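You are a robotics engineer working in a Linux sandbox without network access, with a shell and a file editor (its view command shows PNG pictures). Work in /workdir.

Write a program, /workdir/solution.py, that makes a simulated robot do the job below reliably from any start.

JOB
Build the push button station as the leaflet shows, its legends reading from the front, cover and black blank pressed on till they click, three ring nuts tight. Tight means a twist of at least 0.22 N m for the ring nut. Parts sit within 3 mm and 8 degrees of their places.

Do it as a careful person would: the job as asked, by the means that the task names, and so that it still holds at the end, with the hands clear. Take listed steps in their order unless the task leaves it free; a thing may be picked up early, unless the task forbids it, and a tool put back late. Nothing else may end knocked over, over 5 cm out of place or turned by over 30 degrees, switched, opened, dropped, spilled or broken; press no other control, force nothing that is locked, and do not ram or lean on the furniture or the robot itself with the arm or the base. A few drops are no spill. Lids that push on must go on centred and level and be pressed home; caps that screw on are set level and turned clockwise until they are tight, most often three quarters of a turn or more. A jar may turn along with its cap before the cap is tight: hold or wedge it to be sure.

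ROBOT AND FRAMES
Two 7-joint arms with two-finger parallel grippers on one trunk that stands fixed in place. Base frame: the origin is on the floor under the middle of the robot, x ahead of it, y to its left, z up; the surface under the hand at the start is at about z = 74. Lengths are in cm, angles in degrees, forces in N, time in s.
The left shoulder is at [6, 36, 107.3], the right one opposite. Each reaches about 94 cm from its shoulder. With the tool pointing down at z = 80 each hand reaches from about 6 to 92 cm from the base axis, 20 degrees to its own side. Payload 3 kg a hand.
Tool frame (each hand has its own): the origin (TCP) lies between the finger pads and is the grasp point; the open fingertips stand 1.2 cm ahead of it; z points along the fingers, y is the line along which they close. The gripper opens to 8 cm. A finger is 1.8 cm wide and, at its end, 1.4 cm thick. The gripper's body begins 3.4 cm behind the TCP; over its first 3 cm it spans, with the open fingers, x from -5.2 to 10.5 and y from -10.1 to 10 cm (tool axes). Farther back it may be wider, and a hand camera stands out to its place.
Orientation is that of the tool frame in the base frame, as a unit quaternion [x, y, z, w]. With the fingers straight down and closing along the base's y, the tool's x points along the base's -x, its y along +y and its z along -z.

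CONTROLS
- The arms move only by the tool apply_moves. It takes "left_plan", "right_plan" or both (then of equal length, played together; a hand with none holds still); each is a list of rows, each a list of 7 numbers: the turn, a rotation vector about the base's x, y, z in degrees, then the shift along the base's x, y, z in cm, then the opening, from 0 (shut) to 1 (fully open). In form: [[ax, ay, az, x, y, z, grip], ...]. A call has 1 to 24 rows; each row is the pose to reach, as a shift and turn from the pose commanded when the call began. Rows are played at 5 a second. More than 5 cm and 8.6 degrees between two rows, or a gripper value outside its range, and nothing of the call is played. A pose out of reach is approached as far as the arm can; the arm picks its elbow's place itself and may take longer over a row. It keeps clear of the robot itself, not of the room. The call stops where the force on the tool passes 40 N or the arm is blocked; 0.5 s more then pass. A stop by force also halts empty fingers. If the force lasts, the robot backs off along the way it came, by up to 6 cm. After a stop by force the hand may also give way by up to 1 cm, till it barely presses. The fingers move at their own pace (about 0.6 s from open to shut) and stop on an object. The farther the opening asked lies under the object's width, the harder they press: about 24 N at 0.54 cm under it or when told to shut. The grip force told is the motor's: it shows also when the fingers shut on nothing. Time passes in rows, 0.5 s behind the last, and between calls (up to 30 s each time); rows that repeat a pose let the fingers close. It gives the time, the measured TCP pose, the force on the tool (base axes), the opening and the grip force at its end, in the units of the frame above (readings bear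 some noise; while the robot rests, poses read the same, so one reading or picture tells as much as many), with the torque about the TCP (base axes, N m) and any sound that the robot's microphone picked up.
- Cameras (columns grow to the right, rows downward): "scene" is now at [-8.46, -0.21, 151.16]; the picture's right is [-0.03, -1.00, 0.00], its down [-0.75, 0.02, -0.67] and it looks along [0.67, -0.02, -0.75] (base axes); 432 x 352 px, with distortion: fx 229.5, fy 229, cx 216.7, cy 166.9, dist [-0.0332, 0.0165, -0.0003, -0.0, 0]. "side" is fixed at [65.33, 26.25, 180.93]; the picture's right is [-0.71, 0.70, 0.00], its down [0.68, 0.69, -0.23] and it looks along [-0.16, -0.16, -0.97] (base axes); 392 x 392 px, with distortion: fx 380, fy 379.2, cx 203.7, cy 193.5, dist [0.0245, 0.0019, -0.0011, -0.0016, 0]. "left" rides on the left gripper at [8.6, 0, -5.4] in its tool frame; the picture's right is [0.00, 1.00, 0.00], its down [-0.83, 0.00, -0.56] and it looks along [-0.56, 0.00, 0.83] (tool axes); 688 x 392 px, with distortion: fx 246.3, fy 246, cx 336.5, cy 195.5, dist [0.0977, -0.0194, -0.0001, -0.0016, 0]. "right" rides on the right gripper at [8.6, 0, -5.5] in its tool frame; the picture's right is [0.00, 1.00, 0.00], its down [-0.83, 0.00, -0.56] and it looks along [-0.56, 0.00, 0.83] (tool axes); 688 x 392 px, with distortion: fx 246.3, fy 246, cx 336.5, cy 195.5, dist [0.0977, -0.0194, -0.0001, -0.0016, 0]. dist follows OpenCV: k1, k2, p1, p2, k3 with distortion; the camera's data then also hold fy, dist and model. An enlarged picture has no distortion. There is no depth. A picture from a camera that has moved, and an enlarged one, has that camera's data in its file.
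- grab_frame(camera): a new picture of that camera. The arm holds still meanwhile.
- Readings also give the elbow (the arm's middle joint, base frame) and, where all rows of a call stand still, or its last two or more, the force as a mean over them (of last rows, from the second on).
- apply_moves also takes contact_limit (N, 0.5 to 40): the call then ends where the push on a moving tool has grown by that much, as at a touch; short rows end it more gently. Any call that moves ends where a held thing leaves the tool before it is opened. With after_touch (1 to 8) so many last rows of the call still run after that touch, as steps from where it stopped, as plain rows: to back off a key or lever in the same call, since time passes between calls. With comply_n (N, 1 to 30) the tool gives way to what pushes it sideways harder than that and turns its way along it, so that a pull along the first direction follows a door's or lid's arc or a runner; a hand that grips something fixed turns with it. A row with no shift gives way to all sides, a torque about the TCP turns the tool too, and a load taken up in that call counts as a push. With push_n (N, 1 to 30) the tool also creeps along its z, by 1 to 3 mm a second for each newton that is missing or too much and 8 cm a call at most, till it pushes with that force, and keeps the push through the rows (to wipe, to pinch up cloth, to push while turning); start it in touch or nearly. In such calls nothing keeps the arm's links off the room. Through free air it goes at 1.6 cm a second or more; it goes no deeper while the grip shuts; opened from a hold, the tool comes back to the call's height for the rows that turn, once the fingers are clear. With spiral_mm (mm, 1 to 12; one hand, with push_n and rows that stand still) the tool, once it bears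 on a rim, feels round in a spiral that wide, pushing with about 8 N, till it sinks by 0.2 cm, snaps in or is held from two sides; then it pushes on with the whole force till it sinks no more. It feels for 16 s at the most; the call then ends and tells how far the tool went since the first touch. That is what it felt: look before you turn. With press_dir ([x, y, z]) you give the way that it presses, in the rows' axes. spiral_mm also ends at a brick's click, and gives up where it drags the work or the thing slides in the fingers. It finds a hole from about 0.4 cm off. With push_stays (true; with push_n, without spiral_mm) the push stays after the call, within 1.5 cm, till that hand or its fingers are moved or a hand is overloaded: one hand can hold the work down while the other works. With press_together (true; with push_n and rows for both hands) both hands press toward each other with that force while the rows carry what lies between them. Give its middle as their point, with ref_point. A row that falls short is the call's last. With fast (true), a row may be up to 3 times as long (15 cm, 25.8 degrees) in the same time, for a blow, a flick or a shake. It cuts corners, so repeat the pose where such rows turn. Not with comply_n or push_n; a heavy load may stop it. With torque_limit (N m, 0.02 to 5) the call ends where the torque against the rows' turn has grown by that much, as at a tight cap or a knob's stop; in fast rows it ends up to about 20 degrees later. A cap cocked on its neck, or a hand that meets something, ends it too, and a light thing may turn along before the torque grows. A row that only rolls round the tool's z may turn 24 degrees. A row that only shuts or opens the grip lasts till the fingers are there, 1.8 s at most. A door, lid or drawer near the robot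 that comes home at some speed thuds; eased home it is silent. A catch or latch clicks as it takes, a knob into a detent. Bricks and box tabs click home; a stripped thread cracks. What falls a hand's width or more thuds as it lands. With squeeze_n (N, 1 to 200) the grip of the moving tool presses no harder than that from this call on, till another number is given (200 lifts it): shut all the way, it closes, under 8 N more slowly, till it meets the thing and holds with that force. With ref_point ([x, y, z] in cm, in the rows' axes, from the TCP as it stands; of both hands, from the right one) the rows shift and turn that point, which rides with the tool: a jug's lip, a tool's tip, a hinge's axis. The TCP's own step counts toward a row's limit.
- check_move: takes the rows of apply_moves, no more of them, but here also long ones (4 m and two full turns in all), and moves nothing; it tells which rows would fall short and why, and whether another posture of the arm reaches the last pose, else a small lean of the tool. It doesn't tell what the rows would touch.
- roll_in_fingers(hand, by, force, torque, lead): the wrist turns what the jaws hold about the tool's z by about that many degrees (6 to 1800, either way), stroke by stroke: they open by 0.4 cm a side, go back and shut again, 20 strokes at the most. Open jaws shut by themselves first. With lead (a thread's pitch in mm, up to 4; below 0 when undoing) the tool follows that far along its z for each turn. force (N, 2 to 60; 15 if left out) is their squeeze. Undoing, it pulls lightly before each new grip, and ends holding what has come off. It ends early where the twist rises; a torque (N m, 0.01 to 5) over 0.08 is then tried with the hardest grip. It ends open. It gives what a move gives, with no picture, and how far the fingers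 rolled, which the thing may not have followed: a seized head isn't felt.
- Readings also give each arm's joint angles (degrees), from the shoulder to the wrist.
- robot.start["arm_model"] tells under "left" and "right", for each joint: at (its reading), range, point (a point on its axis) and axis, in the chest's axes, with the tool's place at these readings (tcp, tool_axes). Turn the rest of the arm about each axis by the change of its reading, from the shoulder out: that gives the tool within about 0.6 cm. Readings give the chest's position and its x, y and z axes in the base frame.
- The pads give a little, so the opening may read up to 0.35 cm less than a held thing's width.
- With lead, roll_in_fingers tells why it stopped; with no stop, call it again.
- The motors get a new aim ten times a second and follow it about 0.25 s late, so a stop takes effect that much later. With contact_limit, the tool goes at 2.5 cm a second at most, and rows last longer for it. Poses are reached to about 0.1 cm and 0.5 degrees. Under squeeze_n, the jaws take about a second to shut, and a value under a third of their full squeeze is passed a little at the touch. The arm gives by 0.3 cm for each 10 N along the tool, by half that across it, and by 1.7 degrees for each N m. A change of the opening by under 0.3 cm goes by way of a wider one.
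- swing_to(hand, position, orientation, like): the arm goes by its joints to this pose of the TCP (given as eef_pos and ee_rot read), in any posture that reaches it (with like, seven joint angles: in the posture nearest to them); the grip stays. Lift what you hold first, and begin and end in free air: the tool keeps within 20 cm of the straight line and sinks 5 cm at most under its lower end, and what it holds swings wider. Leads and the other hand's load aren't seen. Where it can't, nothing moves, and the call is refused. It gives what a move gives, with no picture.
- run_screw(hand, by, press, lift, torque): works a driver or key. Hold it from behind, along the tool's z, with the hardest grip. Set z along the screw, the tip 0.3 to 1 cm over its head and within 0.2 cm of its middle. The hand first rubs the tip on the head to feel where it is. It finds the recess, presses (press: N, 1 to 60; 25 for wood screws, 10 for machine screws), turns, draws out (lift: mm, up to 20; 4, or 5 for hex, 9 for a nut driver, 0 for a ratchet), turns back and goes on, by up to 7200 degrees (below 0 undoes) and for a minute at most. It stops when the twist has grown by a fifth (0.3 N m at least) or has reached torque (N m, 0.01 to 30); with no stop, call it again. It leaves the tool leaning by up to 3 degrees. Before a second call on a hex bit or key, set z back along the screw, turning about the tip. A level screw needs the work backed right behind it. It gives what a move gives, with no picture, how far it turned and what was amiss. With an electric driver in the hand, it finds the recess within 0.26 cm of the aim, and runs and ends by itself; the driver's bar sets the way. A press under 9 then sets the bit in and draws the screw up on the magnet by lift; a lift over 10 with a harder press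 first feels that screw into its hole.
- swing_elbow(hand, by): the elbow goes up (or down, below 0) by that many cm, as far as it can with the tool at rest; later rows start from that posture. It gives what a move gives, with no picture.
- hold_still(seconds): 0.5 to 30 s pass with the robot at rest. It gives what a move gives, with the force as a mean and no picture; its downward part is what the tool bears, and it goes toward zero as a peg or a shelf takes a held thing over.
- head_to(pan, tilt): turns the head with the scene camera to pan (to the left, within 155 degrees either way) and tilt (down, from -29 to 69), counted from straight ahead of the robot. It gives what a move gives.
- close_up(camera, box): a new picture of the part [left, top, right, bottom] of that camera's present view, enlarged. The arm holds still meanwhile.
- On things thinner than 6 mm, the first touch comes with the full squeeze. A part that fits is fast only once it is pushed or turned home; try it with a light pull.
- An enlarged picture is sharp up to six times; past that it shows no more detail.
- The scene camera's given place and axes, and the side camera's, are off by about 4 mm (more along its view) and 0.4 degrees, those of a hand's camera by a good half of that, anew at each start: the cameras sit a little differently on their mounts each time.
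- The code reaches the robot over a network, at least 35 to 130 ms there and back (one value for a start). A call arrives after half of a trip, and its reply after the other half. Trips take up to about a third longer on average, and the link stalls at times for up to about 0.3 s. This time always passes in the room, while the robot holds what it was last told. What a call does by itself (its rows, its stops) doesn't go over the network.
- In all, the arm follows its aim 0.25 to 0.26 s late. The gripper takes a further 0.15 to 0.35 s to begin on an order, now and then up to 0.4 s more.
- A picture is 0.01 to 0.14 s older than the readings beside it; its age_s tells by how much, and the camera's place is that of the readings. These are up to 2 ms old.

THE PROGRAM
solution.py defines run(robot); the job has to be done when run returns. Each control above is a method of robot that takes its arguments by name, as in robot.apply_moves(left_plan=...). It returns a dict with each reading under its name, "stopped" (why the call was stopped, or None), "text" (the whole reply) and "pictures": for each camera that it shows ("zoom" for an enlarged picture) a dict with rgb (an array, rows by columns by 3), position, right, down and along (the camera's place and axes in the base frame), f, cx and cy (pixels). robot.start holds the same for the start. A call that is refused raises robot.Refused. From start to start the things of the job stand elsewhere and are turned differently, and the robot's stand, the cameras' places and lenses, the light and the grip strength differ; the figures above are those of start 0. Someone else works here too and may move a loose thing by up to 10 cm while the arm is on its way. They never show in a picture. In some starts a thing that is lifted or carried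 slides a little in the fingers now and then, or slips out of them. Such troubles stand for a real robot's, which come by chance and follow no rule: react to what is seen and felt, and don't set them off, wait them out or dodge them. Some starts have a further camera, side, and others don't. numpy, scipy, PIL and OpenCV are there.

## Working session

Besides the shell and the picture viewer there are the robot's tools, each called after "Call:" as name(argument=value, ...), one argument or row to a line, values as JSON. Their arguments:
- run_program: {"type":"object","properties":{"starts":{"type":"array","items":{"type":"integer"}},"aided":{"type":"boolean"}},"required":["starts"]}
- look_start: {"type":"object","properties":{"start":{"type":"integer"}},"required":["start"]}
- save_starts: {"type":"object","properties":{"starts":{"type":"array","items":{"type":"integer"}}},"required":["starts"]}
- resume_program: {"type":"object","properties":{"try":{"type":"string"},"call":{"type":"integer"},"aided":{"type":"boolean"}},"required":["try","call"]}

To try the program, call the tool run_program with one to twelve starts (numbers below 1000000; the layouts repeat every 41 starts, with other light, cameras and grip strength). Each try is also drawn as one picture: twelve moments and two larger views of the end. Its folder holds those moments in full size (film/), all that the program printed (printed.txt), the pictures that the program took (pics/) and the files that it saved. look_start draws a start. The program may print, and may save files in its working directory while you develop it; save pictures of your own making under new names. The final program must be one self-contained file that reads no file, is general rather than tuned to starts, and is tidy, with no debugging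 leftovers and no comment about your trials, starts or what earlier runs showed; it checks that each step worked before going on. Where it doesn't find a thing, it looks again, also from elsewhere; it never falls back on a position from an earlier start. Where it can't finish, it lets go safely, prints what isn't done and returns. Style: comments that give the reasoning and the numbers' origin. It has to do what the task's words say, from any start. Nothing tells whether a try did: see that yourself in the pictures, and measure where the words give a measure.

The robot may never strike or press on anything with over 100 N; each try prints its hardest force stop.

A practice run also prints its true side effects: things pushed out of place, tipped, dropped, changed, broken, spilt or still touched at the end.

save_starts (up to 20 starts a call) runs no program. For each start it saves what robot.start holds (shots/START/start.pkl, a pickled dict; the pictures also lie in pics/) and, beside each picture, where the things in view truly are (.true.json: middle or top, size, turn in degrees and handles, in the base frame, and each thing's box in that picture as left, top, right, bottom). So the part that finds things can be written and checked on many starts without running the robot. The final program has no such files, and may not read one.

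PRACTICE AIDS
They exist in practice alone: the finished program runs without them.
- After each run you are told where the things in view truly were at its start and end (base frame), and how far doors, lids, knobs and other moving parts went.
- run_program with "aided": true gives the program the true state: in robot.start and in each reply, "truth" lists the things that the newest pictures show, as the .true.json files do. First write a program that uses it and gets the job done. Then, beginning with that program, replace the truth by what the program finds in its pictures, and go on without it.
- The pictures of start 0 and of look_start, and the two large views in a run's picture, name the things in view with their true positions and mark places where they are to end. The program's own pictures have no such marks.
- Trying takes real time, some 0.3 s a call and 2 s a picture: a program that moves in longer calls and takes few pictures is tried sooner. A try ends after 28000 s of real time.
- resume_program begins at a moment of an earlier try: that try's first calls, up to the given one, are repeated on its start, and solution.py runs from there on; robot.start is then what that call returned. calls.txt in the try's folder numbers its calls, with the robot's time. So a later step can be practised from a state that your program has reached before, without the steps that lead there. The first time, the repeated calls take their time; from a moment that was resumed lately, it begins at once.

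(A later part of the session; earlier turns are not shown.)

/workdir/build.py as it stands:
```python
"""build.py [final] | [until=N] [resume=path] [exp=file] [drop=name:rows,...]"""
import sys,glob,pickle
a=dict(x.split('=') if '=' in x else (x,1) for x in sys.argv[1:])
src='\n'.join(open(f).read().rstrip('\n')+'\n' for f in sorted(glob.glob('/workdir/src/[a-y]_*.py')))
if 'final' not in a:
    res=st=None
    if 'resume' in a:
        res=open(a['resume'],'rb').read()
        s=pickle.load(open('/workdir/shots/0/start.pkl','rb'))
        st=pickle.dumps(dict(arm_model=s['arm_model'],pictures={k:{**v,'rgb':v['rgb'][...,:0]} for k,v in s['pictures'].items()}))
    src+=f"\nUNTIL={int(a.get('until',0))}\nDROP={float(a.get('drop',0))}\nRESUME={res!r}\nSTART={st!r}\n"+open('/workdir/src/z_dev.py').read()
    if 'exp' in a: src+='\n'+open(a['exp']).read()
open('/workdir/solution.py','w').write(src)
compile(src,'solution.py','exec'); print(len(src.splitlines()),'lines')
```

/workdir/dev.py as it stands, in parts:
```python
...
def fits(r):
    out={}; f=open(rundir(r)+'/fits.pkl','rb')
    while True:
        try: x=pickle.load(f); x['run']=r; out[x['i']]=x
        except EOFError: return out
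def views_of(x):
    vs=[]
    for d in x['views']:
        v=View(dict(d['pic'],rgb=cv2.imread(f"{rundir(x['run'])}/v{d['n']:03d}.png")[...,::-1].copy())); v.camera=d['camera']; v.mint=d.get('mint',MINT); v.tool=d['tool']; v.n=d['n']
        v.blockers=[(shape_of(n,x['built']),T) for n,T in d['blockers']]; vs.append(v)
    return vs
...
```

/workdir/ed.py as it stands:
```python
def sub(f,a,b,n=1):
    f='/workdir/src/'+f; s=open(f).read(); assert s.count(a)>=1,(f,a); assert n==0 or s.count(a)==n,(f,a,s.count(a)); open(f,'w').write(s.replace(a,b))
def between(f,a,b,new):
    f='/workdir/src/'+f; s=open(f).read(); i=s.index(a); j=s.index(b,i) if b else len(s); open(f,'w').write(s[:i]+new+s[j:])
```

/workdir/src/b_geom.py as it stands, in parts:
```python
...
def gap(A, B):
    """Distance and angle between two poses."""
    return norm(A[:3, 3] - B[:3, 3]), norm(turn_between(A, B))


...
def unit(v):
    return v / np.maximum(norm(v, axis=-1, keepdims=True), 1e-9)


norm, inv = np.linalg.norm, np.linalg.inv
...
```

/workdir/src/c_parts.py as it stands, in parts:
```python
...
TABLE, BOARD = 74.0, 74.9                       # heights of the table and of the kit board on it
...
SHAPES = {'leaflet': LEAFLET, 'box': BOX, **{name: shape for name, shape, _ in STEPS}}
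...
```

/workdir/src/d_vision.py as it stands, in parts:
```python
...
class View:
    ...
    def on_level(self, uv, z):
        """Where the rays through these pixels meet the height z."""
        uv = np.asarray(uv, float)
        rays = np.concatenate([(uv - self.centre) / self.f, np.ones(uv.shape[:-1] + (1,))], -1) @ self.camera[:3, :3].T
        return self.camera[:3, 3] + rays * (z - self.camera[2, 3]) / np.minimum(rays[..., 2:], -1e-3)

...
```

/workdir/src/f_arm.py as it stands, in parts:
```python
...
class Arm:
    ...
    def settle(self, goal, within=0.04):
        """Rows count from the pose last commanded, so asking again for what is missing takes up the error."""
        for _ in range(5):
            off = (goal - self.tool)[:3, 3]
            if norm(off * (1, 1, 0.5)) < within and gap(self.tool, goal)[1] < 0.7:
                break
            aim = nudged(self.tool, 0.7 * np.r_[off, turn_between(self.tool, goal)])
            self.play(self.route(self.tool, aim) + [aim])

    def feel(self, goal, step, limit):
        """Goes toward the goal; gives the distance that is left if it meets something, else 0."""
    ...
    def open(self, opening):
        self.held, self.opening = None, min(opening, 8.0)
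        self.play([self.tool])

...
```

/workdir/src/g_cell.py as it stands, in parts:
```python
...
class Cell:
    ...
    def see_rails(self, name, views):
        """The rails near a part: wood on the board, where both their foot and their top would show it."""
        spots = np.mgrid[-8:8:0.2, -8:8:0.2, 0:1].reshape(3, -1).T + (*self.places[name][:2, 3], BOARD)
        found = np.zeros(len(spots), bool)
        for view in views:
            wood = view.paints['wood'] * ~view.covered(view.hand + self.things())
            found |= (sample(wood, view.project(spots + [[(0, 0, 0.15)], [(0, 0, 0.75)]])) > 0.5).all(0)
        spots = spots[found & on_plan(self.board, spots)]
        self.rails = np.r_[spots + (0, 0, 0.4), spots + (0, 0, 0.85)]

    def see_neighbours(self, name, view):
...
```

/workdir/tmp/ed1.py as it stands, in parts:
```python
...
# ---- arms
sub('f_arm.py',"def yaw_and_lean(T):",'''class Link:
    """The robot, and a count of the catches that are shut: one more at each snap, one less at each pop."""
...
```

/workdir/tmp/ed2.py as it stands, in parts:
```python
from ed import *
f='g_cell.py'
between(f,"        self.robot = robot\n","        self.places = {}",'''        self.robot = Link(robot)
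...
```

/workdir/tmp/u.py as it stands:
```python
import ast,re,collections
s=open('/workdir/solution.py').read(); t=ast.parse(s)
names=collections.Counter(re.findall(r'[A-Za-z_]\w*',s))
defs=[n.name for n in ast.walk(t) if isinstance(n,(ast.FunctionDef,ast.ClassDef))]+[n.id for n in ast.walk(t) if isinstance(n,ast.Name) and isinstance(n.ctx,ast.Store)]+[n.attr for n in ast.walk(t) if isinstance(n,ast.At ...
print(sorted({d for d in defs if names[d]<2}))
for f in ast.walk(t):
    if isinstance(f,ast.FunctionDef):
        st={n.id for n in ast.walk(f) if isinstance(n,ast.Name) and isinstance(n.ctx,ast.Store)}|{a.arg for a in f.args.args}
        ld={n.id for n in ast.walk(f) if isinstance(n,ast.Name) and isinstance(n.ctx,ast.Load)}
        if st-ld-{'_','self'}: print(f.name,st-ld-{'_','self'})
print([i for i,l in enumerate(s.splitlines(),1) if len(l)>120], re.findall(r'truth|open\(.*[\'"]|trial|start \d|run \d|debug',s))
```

View /workdir/tmp/m.png

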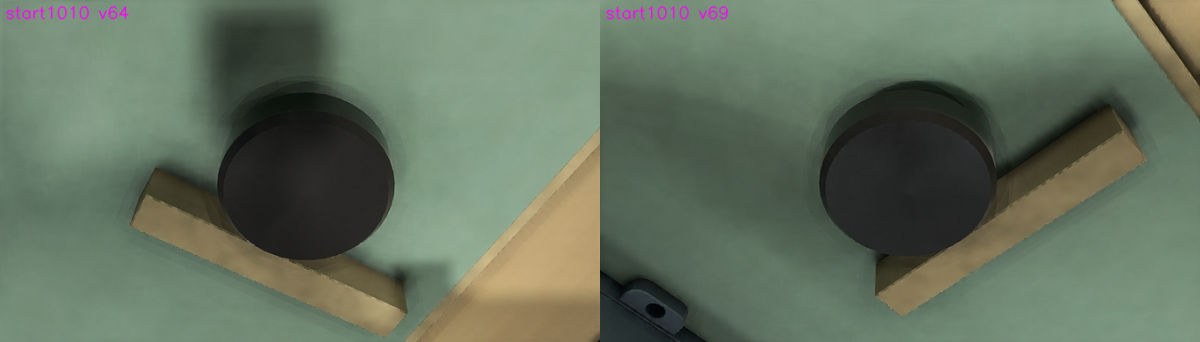

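```bash
cd /workdir && sed -n 66,72p src/c_parts.py; sed -n 120,150p src/c_parts.py; grep -n "RAILS" src/*.py; ./py - <<'E'
import glob,re,numpy as np
for f in sorted(glob.glob('/workdir/runs/0[3-9]*/log.txt')):
    if int(f[14:17])<35: continue
    for l in open(f):
        if 'finger met' in l and 'SETBACK' in l: print(f[14:-8],l.strip()[:90])
E
```

```text
         'plate': [((0, 180), (20, 35), 4.4, -0.45), ((0, 180), (20, 35), 4.4, 0.04),
                   ((90, 270), (20, 35), 5.11, 0.04)],
         'nut': [(range(0, 360, 45), (20, 35), 3.8, 0.18)],
         'blank': [(range(0, 360, 30), (20, 35), 3.8, 0.9)]}
LEVER = 4.0         # held farther from its middle, the cover (2.4 N) droops in the fingers
Holds = namedtuple('Holds', 'poses widths prices')      # tool poses in the part's frame

    return Holds(*map(np.array, zip(*found)))


@lru_cache(None)
def station_shape(built):
    """The box with the named parts in their seats."""
    prisms = [prism.shifted(SEATS[name][:3, 3]) for name in built for prism in SHAPES[name].prisms]
    return Shape('box', BOX.prisms + prisms, 0.4, 1.2) if built else BOX


@lru_cache(None)
def fingers(opening):
    """The two fingers in the tool frame: 1.8 wide, 1.4 thick at the end, stouter behind it."""
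    sections = (1.8, 1.4, 0, -0.9, 1.2), (2, 2.2, 0.2, -3.4, -0.9)
    return Shape('hand', [Prism(rectangle(wide, thick) + (0, side * (opening / 2 + inset + thick / 2)), z0, z1)
                          for side in (1, -1) for wide, thick, inset, z0, z1 in sections], 2, 2)


# The gripper's body, its camera on a bracket and the wrist, in the tool frame, from pictures of them.
HAND = Shape('hand', [Prism(rectangle(5, 20.6, 1), -6, -3.4), Prism(rectangle(6.6, 20.6, 1.5), -11, -6),
                      Prism(rectangle(4.4, 3.6) + (8.7, 0), -9, -4.2), Prism(rectangle(5, 2) + (5.5, 0), -11, -7),
                      Prism(rectangle(11, 20.6, 4), -15, -11), Prism(polygon(16, 12), -28, -15)], 3, 3)
src/c_parts.py:6:RAILS = {'cover': 0.8, 'plate': 0.9}            # heights of the rails that these lie on
src/e_find.py:119:    return Finder(shape, stand=RAILS.get(shape.kind, 0), **settings.get(shape.kind, {}))
src/h_job.py:283:        levels = [TABLE, BOARD, BOARD + RAILS.get(shape.kind, 0)] + [self.seat(name)[2, 3]] * int(self.on_seat(name, 1))
036_start125 [212 427s] SETBACK Setback a finger met something on the way to the white plate
036_start99 [330 715s] SETBACK Setback a finger met something on the way to the cover
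036_start99 [639 1415s] SETBACK Setback a finger met something on the way to the cover
037_start137 [144 256s] SETBACK Setback a finger met something on the way to the cover
051_start323 [148 290s] SETBACK Setback a finger met something on the way to the red operator
065_start1010 [511 986s] SETBACK Setback a finger met something on the way to the blank
```

```bash
cd /workdir && sed -n 3,7p src/c_parts.py && cat > tmp/p.py <<'E'
from ed import sub
sub('g_cell.py','''        self.rails = np.r_[spots + (0, 0, 0.4), spots + (0, 0, 0.85)]
''','''        # A plate lies right on its rails. Those for the cover are taller: 1.2 cm.
        heights = (0.4, 0.85) if SHAPES[name].kind == 'plate' else (0.4, 0.85, 1.2)
        self.rails = np.concatenate([spots + (0, 0, z) for z in heights])
''')
sub('f_arm.py','''            if norm(off * (1, 1, 0.5)) < within and gap(self.tool, goal)[1] < 0.7:
                break
''','''            if norm(off * (1, 1, 0.5)) < within and gap(self.tool, goal)[1] < 0.7:
                break
            # Load and noise stay under 4 N. With more, the tool bears on something and would only press harder.
            if norm(self.reading[self.side + '_wrist_force']) > 5:
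                break
''')
E
./py tmp/p.py; cat > tmp/c6.py <<'E'
from dev import *
F=fits('065_start1010'); a=views_of(F[150])[-1]; b=views_of(F[159])[-1]
def ray(v,u):
    s=v.rgb.shape[1]/600; p=v.on_level(np.array(u)*s,BOARD); return v.camera[:3,3],unit(p-v.camera[:3,3])
for ua,ub in (((131,222),(295,315)),((391,334),(544,159)),((407,313),(524,133)),((156,168),(277,261))):
    (o1,d1),(o2,d2)=ray(a,ua),ray(b,ub); t=np.linalg.lstsq(np.c_[d1,-d2],o2-o1,rcond=None)[0]; print(o1+t[0]*d1-(0,0,BOARD),o2+t[1]*d2-(0,0,BOARD))
E
./py tmp/c6.py; grep -n "COVER = \|'cover'," src/c_parts.py | head -4
```

```text
# Sizes were measured in close pictures of the parts and with the fingers.

TABLE, BOARD = 74.0, 74.9                       # heights of the table and of the kit board on it
RAILS = {'cover': 0.8, 'plate': 0.9}            # heights of the rails that these lie on
COLOURS = ('white', 'green', 'red')             # the leaflet's order, from the gland end
[56.328  3.38   1.543] [56.328  3.375  1.547]
[63.295  3.389  1.531] [63.293  3.329  1.576]
[63.302  4.104  1.424] [63.3    4.069  1.448]
[56.372  4.097  0.227] [56.374  4.123  0.21 ]
33:COVER = Shape('cover', [Prism(rectangle(5.59, 27), 0.49, 1.45, 'white',
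45:         + [('cover', COVER, (0, 0, 3.4))]
```

```bash
cd /workdir && ls && grep -n "taller" -B12 -A25 src/g_cell.py | head -90 && diff -r old/src_v10 src | head -60
```

```text
__pycache__
build.py
dbg.py
dev.py
ed.py
fp.py
lg.sh
mock.py
mont.py
old
pics
pics.py
pl.py
py
reg.py
runs
shots
show.py
slides.py
slips.py
solution.py
src
start0
t.py
tmp
tq.py
tq2.py
tr.py
tune.py
vis.py
zp.py
322-            if name == 'box' and last is not None:
323-                self.places[name] = last            # the seats need a frame
324-        raise Setback(f'the {name} is not to be seen')
325-
326-    def see_rails(self, name, views):
327-        """The rails near a part: wood on the board, where both their foot and their top would show it."""
328-        spots = np.mgrid[-8:8:0.2, -8:8:0.2, 0:1].reshape(3, -1).T + (*self.places[name][:2, 3], BOARD)
329-        found = np.zeros(len(spots), bool)
330-        for view in views:
331-            wood = view.paints['wood'] * ~view.covered(view.hand + self.things())
332-            found |= (sample(wood, view.project(spots + [[(0, 0, 0.15)], [(0, 0, 0.75)]])) > 0.5).all(0)
333-        spots = spots[found & on_plan(self.board, spots)]
334:        # A plate lies right on its rails. Those for the cover are taller: 1.2 cm.
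335-        heights = (0.4, 0.85) if SHAPES[name].kind == 'plate' else (0.4, 0.85, 1.2)
336-        self.rails = np.concatenate([spots + (0, 0, z) for z in heights])
337-
338-    def see_neighbours(self, name, view):
339-        """The head camera's places are too rough for the gaps between the parts, and may be out of date."""
340-        for other in self.places.keys() & SEATS.keys() - {name}:
341-            shape, T = SHAPES[other], self.places[other]
342-            point = apply(T, shape.middle)
343-            if norm(point - self.places[name][:3, 3]) < 14 and view.inside(view.project([point]), 30).all():
344-                self.attend(other, view)
345-                T, quality = measure(shape, T, [view], (0.5, 0.5, 0.3, 1, 1, 10))
346-                if quality > 2 * SEEN:
347-                    self.places[other] = T
348-                elif not view.hidden(point[None]).any():
349-                    self.spot(other, view)
350-
351-    def calibrate(self, arm):
352-        """Finds how the camera sits on its mount: the box has to be at one place in all views."""
353-        views = self.locate('box', [arm])[1]
354-        box = self.places['box']
355-        for yaw, lean in ((-75, 0), (0, 30), (75, 0)):
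356-            self.go_and_face([arm], apply(box, BOX.middle), 20, yaw, lean)
357-            views.append(arm.picture(apply(box, BOX.corners)))
358-        self.attend('box', *views)
359-
diff -r old/src_v10/d_vision.py src/d_vision.py
6a7,8
> # Hues are log(R/G), log(B/G): that of the kit board in plain light, and that of the table counted from it.
> MINT, WOOD = np.array([-0.175, -0.135]), np.array([0.30, -0.145])
22c24
<     def __init__(self, picture, correction=np.eye(4)):
---
>     def __init__(self, picture, correction=np.eye(4), mint=MINT):
23a26
>         self.mint = mint            # the hue in which this camera is known to show the board
113,118c116,117
< def paint_maps(view):
<     """For each paint, how much each pixel looks like it (0 to 1).
< 
<     Hue is log(R/G), log(B/G). Hue and brightness are counted from those of the
<     kit board, found anew in each picture, so cast and exposure drop out.
<     """
---
> def colours(view):
>     """Each pixel's smoothed colour, hue and brightness, and a sample of the well lit pixels on the bench."""
124,127c123,134
<     hues, lights = hue[::4, ::4][usable], light[::4, ::4][usable]
<     # Board and table vote for the board's hue; casts stay within about 0.06 of the usual one.
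<     votes = np.r_[hues, hues - (0.30, -0.14)] - (-0.18, -0.135)
<     bins = np.arange(-0.2, 0.21, 0.01)
---
>     return rgb, hue, light, tuple(grid[usable].T[::-1])
> 
> 
> def board_hue(hues, known=None):
>     """The board's hue, for which both board and table vote.
> 
>     Light and camera shift all hues by up to 0.2, so a warm board can look like
>     a cool table. A camera's first picture, which shows both, settles that;
>     its later ones stay within about 0.04 of the hue then known.
>     """
>     usual, spread, join = (MINT, 0.15, np.multiply) if known is None else (known, 0.04, np.add)
>     bins = np.arange(-0.35, 0.36, 0.01)
129,130c136,138
<     tally = ndimage.gaussian_filter(np.histogram2d(*votes.T, (bins, bins))[0], 2) + 1e-6
<     best = middles.reshape(-1, 2)[(tally * np.exp(-(middles ** 2).sum(-1) / 2 / 0.06 ** 2)).argmax()]
---
>     tally = join(*(ndimage.gaussian_filter(np.histogram2d(*(votes - usual).T, (bins, bins))[0], 2) + 1e-3
>                    for votes in (hues, hues - WOOD)))
>     best = usual + middles.reshape(-1, 2)[(tally * np.exp(-(middles ** 2).sum(-1) / 2 / spread ** 2)).argmax()]
133c141
<         close = norm(votes[:len(hues)] - best, axis=1) < 0.06
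---
>         close = norm(hues - best, axis=1) < 0.06
135,137c143,161
<             best = np.median(votes[:len(hues)][close], axis=0)
<     voters = np.r_[lights, lights - 0.12][norm(votes - best, axis=1) < 0.05]
<     r, b = np.moveaxis(hue - np.float32(best + (-0.18, -0.135)), -1, 0)
---
>             best = np.median(hues[close], axis=0)
>     return best
> 
> 
> def first_hue(picture):
>     _, hue, _, lit = colours(View(picture))
```

```bash
cd /workdir && grep -n "rails" src/*.py | head -20 && wc -l src/*.py && grep -n "def settle" -A22 src/f_arm.py
```

```text
src/c_parts.py:6:RAILS = {'cover': 0.8, 'plate': 0.9}            # heights of the rails that these lie on
src/e_find.py:10:    leans: the angles about its y at which it may rest; stand: the height of its rails.
src/g_cell.py:34:        self.rails = np.zeros((0, 3))       # points on the rails near the part that was last looked at
src/g_cell.py:63:        return np.concatenate([self.rails] + [apply(T, shape.points) for shape, T in self.things(*but)])
src/g_cell.py:318:                    self.see_rails(name, views)
src/g_cell.py:326:    def see_rails(self, name, views):
src/g_cell.py:327:        """The rails near a part: wood on the board, where both their foot and their top would show it."""
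src/g_cell.py:334:        # A plate lies right on its rails. Those for the cover are taller: 1.2 cm.
src/g_cell.py:336:        self.rails = np.concatenate([spots + (0, 0, z) for z in heights])
src/h_job.py:25:        self.trails = {name: [] for name in SEATS}      # places from which a part did not go straight to its seat
src/h_job.py:117:                self.trails[name].append(self.places[name][:3, 3])
src/h_job.py:253:            for place in [shun] * (shun is not None) + self.lain * int(tilt(attitude) > 60) + self.trails[name][1:]:
src/h_job.py:282:        # Most likely it stands level: on the table, on the board, on rails or in its seat.
src/z_dev.py:115:            _pk.dump(dict(places=self.places, built=self.built, clutter=self.clutter, vacant=self.vacant, bench=self.bench, board=self.board, rails=self.rails, strayed={s for s in self.strayed if isinstance(s, str)}, catches=self.robot.catches, engaged=self.engaged, head_error=self.head_error, arms=[(a_.correction, a_.opening, a_.mount, {**a_.lens, 'rgb': a_.lens['rgb'][..., :0]}) for a_ in self.arms]), open(f"state{_S['calls']}.pkl", 'wb'))
    17 src/a_head.py
   207 src/b_geom.py
   141 src/c_parts.py
   299 src/d_vision.py
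   293 src/e_find.py
   233 src/f_arm.py
   390 src/g_cell.py
   562 src/h_job.py
   157 src/z_dev.py
  2299 total
165:    def settle(self, goal, within=0.04):
166-        """Rows count from the pose last commanded, so asking again for what is missing takes up the error."""
167-        for _ in range(5):
168-            off = (goal - self.tool)[:3, 3]
169-            if norm(off * (1, 1, 0.5)) < within and gap(self.tool, goal)[1] < 0.7:
170-                break
171-            # Load and noise stay under 4 N. With more, the tool bears on something and would only press harder.
172-            if norm(self.reading[self.side + '_wrist_force']) > 5:
173-                break
174-            aim = nudged(self.tool, 0.7 * np.r_[off, turn_between(self.tool, goal)])
175-            self.play(self.route(self.tool, aim) + [aim])
176-
177-    def feel(self, goal, step, limit):
178-        """Goes toward the goal; gives the distance that is left if it meets something, else 0."""
179-        start = self.tool
180-        if self.follow(self.route(start, goal, step=step), contact_limit=limit):
181-            return 0.0
182-        return (goal - self.tool)[:3, 3] @ unit((goal - start)[:3, 3])
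183-
184-    def press(self, force, rows=6, **options):
185-        self.play([self.tool] * rows, push_n=force, press_dir=[0, 0, -1], **options)
186-
187-    def turn(self, angle, step, about, sink=0.0, **options):
```

```bash
cd /workdir && cat src/h_job.py | head -330
```

```text
# ---------------------------------------------------------------- the job

# goal: the part's pose, or None to turn it over. turn: that in its seat, or None for a stop on the way.
Plan = namedtuple('Plan', 'arm grasp width goal turn')

CAUGHT = ('cover', 'blank')         # held by catches, which take at about 5 N
FASTENED = (*CAUGHT, 'nut')
TIGHT, FIRM = 0.25, 0.31            # least and wanted twist: 0.22 is asked for, and the sensor errs by 0.02
GENTLE = 10                         # a squeeze under which the fingers slip over a nut's corners at about 0.2 N m


def off_the_board(tools):
    """These poses, raised till the fingertips clear the board, and a price for how far the part then falls."""
    drop = np.maximum(BOARD + 0.1 - fingers(6).lowest(tools), 0)
    tools = at(tools, tools[..., :3, 3] + drop[..., None] * (0, 0, 1))
    return tools, np.where((drop < 1.2) & (HAND.lowest(tools) > BOARD + 0.4), 4 * drop, np.inf)


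class Job(Cell):
    def __init__(self, robot):
        super().__init__(robot)
        self.missed = []            # tool poses at which a grasp has failed
        self.lain = []              # places from which a lying operator could not be stood up
        self.trails = {name: [] for name in SEATS}      # places from which a part did not go straight to its seat
        self.setbacks = Counter()

    def prepare(self):
        view = self.persist(self.survey)
        surveyed = self.places.get('box')
        for arm in self.arms:
            self.persist(self.calibrate, arm)
        if surveyed is not None and gap(surveyed, self.places['box'])[0] < 3:
            self.head_error = (surveyed - self.places['box'])[:3, 3] * (1, 1, 0)
            for name in self.places.keys() - {'box'}:
                self.places[name] = pose(-self.head_error) @ self.places[name]
            view.camera = pose(-self.head_error) @ view.camera
            self.map_bench(view)

    @property
    def missing(self):
        return [name for name in SEATS if name not in self.built]

    def persist(self, step, *subject):
        """Tries a step till it works, or its subject has had a dozen setbacks."""
        while True:
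            try:
                return step(*subject)
            except MISHAPS as setback:
                print('Setback:', setback)
                self.strayed |= SEATS.keys() & subject
                self.setbacks[subject] += 1
                self.free_hands()
                if self.setbacks[subject] >= 12:
                    raise
            if 'box' in self.places:
                with suppress(*MISHAPS):
                    self.recheck()

    def free_hands(self):
        """Puts a held part down, at a free spot or else right under the hand, and draws the hands back."""
        for arm in self.arms:
            for _ in range(3):
                with suppress(*MISHAPS):
                    if arm.held and arm.contortion > 100:
                        self.straighten(arm, at(DOWN, (45, 20 * arm.sign, OVER_ALL + 16)))
                    if arm.held:
                        self.put_down(arm)
            if arm.held:
                with suppress(Setback):
                    T = arm.tool @ arm.in_hand
                    self.set_down(arm, raised(T, BOARD - SHAPES[arm.held].lowest(T)))
            while arm.lost:
                name, T = arm.lost.popitem()
                self.places[name] = at(upright(T), (*T[:2, 3], BOARD))
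            if not arm.opening:
                arm.open(arm.width + 1)
            if fingers(8).lowest(arm.tool) < OVER_ALL:
                arm.follow(arm.route(arm.tool, raised(backed(arm.tool, 3), 3), step=1), contact_limit=15)

    def fit(self, name):
        """Brings a part to its seat, by way of the board if no one grasp suits both places."""
        for _ in range(5):
            looker, views = self.locate(name)
            kind = SHAPES[name].kind
            if not self.on_seat(name, 1):
                self.engaged.discard(name)
            if kind not in FASTENED and self.on_seat(name, 0.3) and self.sits(name, looker):
                return
            # Operators in doubt come first, as soon as this part is off the station.
            hinders = self.suspects and not self.on_seat(name, 1)
            if hinders and not self.touches_station(name):
                return self.take_back(self.suspects)
            self.see_neighbours(name, views[0])
            shun = self.places['box'][:3, 3] if hinders else None
            if not (plan := self.choose(name, looker, shun)):
                # This brings the arms back to a plain posture, and shows the room that the built parts have left.
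                self.map_bench(self.head_view())
                plan = self.choose(name, looker, shun)
            if not plan:
                self.make_room(name)
                continue
            stays = name in self.engaged or kind in FASTENED and self.on_seat(name, 0.3)
            self.grip(name, plan, views)
            if plan.turn is not None:
                if not stays:
                    self.insert(name, plan)
                self.fasten(name, plan.arm)
                if not self.sits(name, plan.arm):
                    raise Setback(f'the {name} does not sit in its seat')
                return
            if plan.goal is None:
                self.strayed.add(name)
                self.put_down(self.hand_over(plan.arm))
            else:
                self.lain += [self.places[name][:3, 3]] * int(tilt(plan.goal) > 60)
                self.trails[name].append(self.places[name][:3, 3])
                self.put_down(plan.arm, plan.goal)
        raise Setback(f'the {name} gets no nearer to its seat')

    def touches_station(self, name):
        points = apply(inv(self.places['box']) @ self.places[name], SHAPES[name].points)
        return station_shape(self.built).distance(points).min() < 0.5

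    def take_back(self, names):
        """Counts these parts as loose again, so that they are looked at from all sides."""
        self.places.update({name: self.seat(name) for name in names})
        self.built = tuple(name for name in self.built if name not in names)
        self.strayed, self.suspects = self.strayed | names, self.suspects - names

    def make_room(self, name):
        """For a part that no hand can get at: moves the nearest loose one away, else drags it into the open."""
        T = self.places[name]
        away = {other: SHAPES[other].distance(apply(inv(self.places[other]) @ T, SHAPES[name].middle))
                for other in self.places.keys() & SEATS.keys() - self.engaged - {name}}
        for other in sorted(away, key=away.get):
            if away[other] < (10 if SHAPES[other].kind == 'operator' else 5):
                looker, views = self.locate(other)
                if (plan := self.choose(other, looker, T[:3, 3])) and plan.goal is not None:
                    self.grip(other, plan, views)
                    return self.put_down(plan.arm, plan.goal)
        if BOX.distance(apply(inv(self.places['box']), (*apply(T, SHAPES[name].middle)[:2], BOARD + 0.3))) < 0:
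            raise Setback(f'found no way to take the {name} off the station')
        return self.drag(name)

    # ------------------------------------------------------------ planning

    def choose(self, name, looker, shun=None):
        """The arm, grasp and goal that cost least and that the robot says it can reach, if any.

        With a place to shun, the part is only to be moved away from there.
        """
        shape, T = SHAPES[name], self.places[name]
        how, exact = HANDLING[shape.kind], grasps(shape)
        turns = spin(np.arange(how.turns) * 360 / how.turns)
        seats = self.seat(name) @ turns
        # At the seat the camera best looks across the box.
        at_seat = (np.where(tilt(exact.poses @ DOWN) < how.slant + 1, 0, np.inf)[:, None]
                   + 1.5 * abs((turns @ exact.poses[:, None])[..., 1, 0]))
        picks = self.picks(name, exact, looker)
        if name in self.engaged:
            return self.best_plan(name, exact, picks, seats, at_seat, how.stop + 0.3, turns)
        # A grasp that has failed before, or reaches into the clutter, is worse than a stop on the way.
        fair = min(prices.min() for prices in picks.values()) + 12
        direct = {arm: np.where(prices < fair, prices, np.inf) for arm, prices in picks.items()}
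        if shun is None and (plan := self.best_plan(name, exact, direct, seats, at_seat, how.stop + 0.3, turns)):
            return plan
        stops, costs = self.stops(name, T, shun)
        costs = costs + self.onward(name, exact, stops, [at_seat + arm.effort(seats @ exact.poses[:, None])
                                                         for arm in self.arms])
        plan = self.best_plan(name, exact, picks, stops, costs[None], 0.3)
        if not plan:
            # A pinch is too weak to stand an operator up, so that one is only laid elsewhere.
            rough, costs = pinches(shape), costs + 25 * (tilt(stops) < 60)
            picks = self.picks(name, rough, looker)
            plan = self.best_plan(name, rough, picks, stops, costs[None], 0.3)
            if not plan and tilt(T) > 100:
                plan = self.best_plan(name, rough, picks, raised(T, 3)[None], np.zeros((1, 1)), 0)
                return plan and plan._replace(goal=None)
        return plan

    def onward(self, name, holds, stops, at_seat):
        """A stop is as good as the next step from it: to the seat (at_seat: each arm's prices), or onto the foot."""
        tools, points, best = stops @ holds.poses[:, None], self.obstacles(name), np.full(len(stops), 30.0)
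        for arm, seated in zip(self.arms, at_seat):
            then = np.minimum(seated.min(1), np.where(tilt(holds.poses @ DOWN) < 56, 12, np.inf))
            prices = arm.effort(tools) + (holds.prices + then)[:, None]
            prices[HAND.lowest(tools) < BOARD + 0.4] = np.inf
            ways, prices = prices.argmin(0), prices.min(0)
            # To stand a part up, the hand leans far over it and needs much room.
            for j in np.flatnonzero((tilt(stops) > 60) & (prices < best)):
                prices[j] += self.crowding(arm, tools[ways[j], j], holds.widths[ways[j]] + 1.2, points)
            best = np.minimum(best, prices)
        return best

    def picks(self, name, holds, looker):
        """For each arm, the price of taking the part in each of these ways."""
        shape, T = SHAPES[name], self.places[name]
        tools, points, floor = T @ holds.poses, self.obstacles(name), min(shape.lowest(T), BOARD)
        possible = (HAND.lowest(tools) > BOARD) & (fingers(6).lowest(tools) > floor - 0.5) & (tilt(tools @ DOWN) < 75)
        picks = {}
        for arm in self.arms:
            prices = holds.prices + np.maximum(arm.effort(tools), arm.effort(backed(tools, 5))) + (arm is not looker)
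            picks[arm], usable = np.full(len(prices), np.inf), np.flatnonzero(possible & (prices < np.inf))
            for k in usable[np.argsort(prices[usable])]:
                misses = sum(np.less(gap(tools[k], miss), (1.2, 25)).all() for miss in self.missed)
                if misses < 2 and (picks[arm] < np.inf).sum() < 100:
                    crowding = self.crowding(arm, tools[k], holds.widths[k] + 1.2, points, floor)
                    picks[arm][k] = prices[k] + 15 * misses + crowding
        return picks

    def best_plan(self, name, holds, picks, goals, costs, height, turns=None):
        """costs: for each hold and goal. height: at which over its goal the part is let go."""
        points, options = self.obstacles(name), []
        for arm in self.arms:
            usable = np.flatnonzero(picks[arm] < np.inf)
            tools, drop = off_the_board(raised(goals @ holds.poses[usable, None], height))
            total = (picks[arm][:, None] + costs)[usable] + drop + arm.effort(raised(tools, 3))
            options += [(total[k, j], arm, usable[k], j, tools[k, j])
                        for k in range(len(usable)) for j in np.argsort(total[k])[:12]]
        options = [(cost + self.crowding(arm, place, holds.widths[k] + 1, points), arm, k, j, place)
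                   for cost, arm, k, j, place in cheapest(options, 300)]
        refusals = Counter()
        for _, arm, k, j, place in cheapest(options, 300):
            pick = self.places[name] @ holds.poses[k]
            if refusals[arm, k] < 2 and refusals.total() < 40:
                if self.reaches(arm, raised(pick, 7), pick, raised(pick, 7), raised(place, 5), place):
                    return Plan(arm, holds.poses[k], holds.widths[k], goals[j], None if turns is None else turns[j])
                refusals[arm, k] += 1
        return None

    def stops(self, name, T, shun=None):
        """Poses on the bare board in which the part, now at T, can be let go, and a price for each."""
        shape = SHAPES[name]
        ways = [(np.eye(4), 0)] + [(pose(turn=np.multiply(axis, angle)), 1 + angle / 10)
                                   for angle in HANDLING[shape.kind].tilts
                                   for axis in ((1, 0, 0), (-1, 0, 0), (0, 1, 0), (0, -1, 0))]
        if shape.kind == 'operator' and tilt(T) > 30:
            # One that can't be stood up from where it lies is first laid where there is room.
            ways += [(pose(turn=(0, 90, 0)) @ spin(angle), 8) for angle in (0, 90, 180, 270)]
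        spots = PLAN[::5, ::5][(self.vacant & self.bench)[::5, ::5]]
        spots = (pose(np.c_[spots, np.zeros(len(spots))])[:, None] @ spin(np.arange(0, 360, 30))).reshape(-1, 4, 4)
        near, found = spatial.cKDTree(np.r_[self.obstacles(name), self.clutter][:, :2]), []
        for attitude, price in ways:
            poses = raised(spots @ attitude, BOARD - shape.lowest(attitude))
            foot = apply(poses, shape.points[::len(shape.points) // 30 + 1])
            room = near.query(foot[..., :2], distance_upper_bound=8)[0].min(1)
            # The cover is so long that an end of it may have to stand out over the board's edge.
            overhang = 1 - on_plan(self.vacant, foot).mean(1)
            clear = on_plan(self.vacant | self.bench & ~self.board, foot).all(1) & (overhang < 0.3) & (room > 2)
            costs = price + norm(poses[:, :2, 3] - T[:2, 3], axis=1) / 15 + np.maximum(6 - room, 0) + 20 * overhang
            # Stops that have led nowhere are not made again.
            for place in [shun] * (shun is not None) + self.lain * int(tilt(attitude) > 60) + self.trails[name][1:]:
                costs += np.maximum(16 - norm(poses[:, :2, 3] - place[:2], axis=1), 0)
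            usable = np.flatnonzero(clear)[np.argsort(costs[clear])[:150 if price else 400]]
            found.append((poses[usable], costs[usable]))
        return map(np.concatenate, zip(*found))

    def nearest_stop(self, arm):
        """Where to put the held part down; at worst where it lay."""
        points = self.obstacles()
        stops, costs = self.stops(arm.held, arm.tool @ arm.in_hand)
        tools, drop = off_the_board(raised(stops @ inv(arm.in_hand), 0.3))
        costs = costs + drop + arm.effort(tools) + abs(arm.roll(tools) - arm.roll(arm.tool)) / 60
        options = [(cost + self.crowding(arm, T, arm.width + 1, points), T, stop)
                   for cost, T, stop in cheapest(zip(costs, tools, stops), 100)]
        in_reach = (stop for _, T, stop in cheapest(options, 20) if arm.can_follow(raised(T, 3), T))
        return next(in_reach, self.places[arm.held])

    # ------------------------------------------------------------ taking and putting down

    def grip(self, name, plan, views):
        arm, shape, T = plan.arm, SHAPES[name], self.places[name]
        arm.opening = plan.width + 1.2
        self.travel(arm, backed(T @ plan.grasp, 6.5))
        view = arm.picture(apply(T, shape.corners))
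        views = [*views, view]
        self.attend(name, *views)
        self.missed.append(T @ plan.grasp)
        if len(visible_edges(shape, T, view)) > 40 and measure(shape, T, [view], (0.3, 0.3, 0.3, 3, 3, 4))[1] < SEEN:
            raise Setback(f'the {name} is hidden, or no longer where it was')
        # Most likely it stands level: on the table, on the board, on rails or in its seat.
        levels = [TABLE, BOARD, BOARD + RAILS.get(shape.kind, 0)] + [self.seat(name)[2, 3]] * int(self.on_seat(name, 1))
        level = at(upright(T), (*T[:2, 3], min(levels, key=lambda z: abs(z - T[2, 3]))))
        likely = level, (0.3, 0.3, 0.005, 0.01, 0.01, 4)
        if not np.less(gap(T, level), (0.6, 8)).all():
            likely = T, (0.1, 0.1, 0.1, 2, 2, 2)
        T, _ = best_fit(shape, [T], views, likely, (0.3, 0.3, 0.3, 4, 4, 4))
        self.places[name], tool = T, T @ plan.grasp
        if resolved(shape, T, views) is not T:
            raise Setback(f'the {name} does not lie as it seemed to')
        arm.move(backed(tool, 3.5))
        if arm.feel(tool, 0.4, 4) > 0.25:
            raise Setback(f'a finger met something on the way to the {name}')
        arm.settle(tool, 0.08)
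        if fingers(8).lowest(tool) < shape.lowest(T) + 0.1 < BOARD + 0.3:
            # A plate flat on the bench is thinner than the camera's error, so the bench is felt for.
            arm.feel(raised(tool, -0.4), 0.06, 2)
        self.take(name, arm, inv(plan.grasp), plan.width)
        # It is held as it was seen, except that the fingers centre it.
        centred = arm.in_hand[1, 3]
        arm.in_hand = inv(arm.tool) @ T
        arm.in_hand[1, 3] = centred
        self.missed.pop()

    def take(self, name, arm, in_hand, width):
        arm.shut()
        if not max(width - 0.45, 0.08) < arm.width < width + 0.3:
            raise Setback(f'the fingers shut to {arm.width:.1f} cm on the {name}')
        arm.held, arm.in_hand = name, in_hand

    def lift(self, arm):
        if arm.feel(raised(arm.tool, 2.5), 0.5, 8) > 0.3:
            name = arm.held
            self.missed.append(arm.tool)
            self.let_go(arm, 0.6)
            raise Setback(f'the {name} is caught on something')

    def hand_over(self, giver):
        """Passes an upturned part to the other hand, which can hold it the right way up; gives that arm."""
        name, taker, holds = giver.held, self.arms[giver is self.arms[0]], grasps(SHAPES[giver.held])
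        own = np.r_[fingers(round(giver.width, 1)).fine_skin[:, :3], HAND.points]
        takes = [(price, G, width) for G, width, price in zip(giver.in_hand @ holds.poses, holds.widths, holds.prices)
                 if G[2, 2] < -0.6 and all(part.distance(apply(inv(G), own)).min() > 0.15
                                           for part in (HAND, fingers(width), fingers(width + 1.2)))]
        # The hands meet side on, high enough for their bodies to clear all that stands on the bench.
        meetings = [pose((x, 0, OVER_ALL + 12)) @ spin(yaw) @ pose(turn=(-lean * giver.sign, 0, 0)) @ DOWN @ spin(roll)
                    for x, yaw, lean, roll in product((45, 55), (-20, 0, 20), (75, 90), range(0, 360, 45))]
        options = [(price + giver.effort(T) + taker.effort(T @ G), T, G, width)
                   for T in meetings for price, G, width in takes]
```

```bash
cd /workdir && rm -rf old/src_v11 && cp -r src old/src_v11 && python3 build.py final && python3 tmp/u.py && awk 'length>120' solution.py | wc -l && wc solution.py && grep -n -i -E "truth|open\(f|pickle|imwrite|start [0-9]|trial" solution.py | head; python3 -c "import ast;ast.parse(open('solution.py').read())"; md5sum solution.py
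```

```text
2146 lines
['__getattr__']
[] []
0
  2146  14105 114301 solution.py
558aa69803c3c823e9bf5fdd4ba8efc1  solution.py
```

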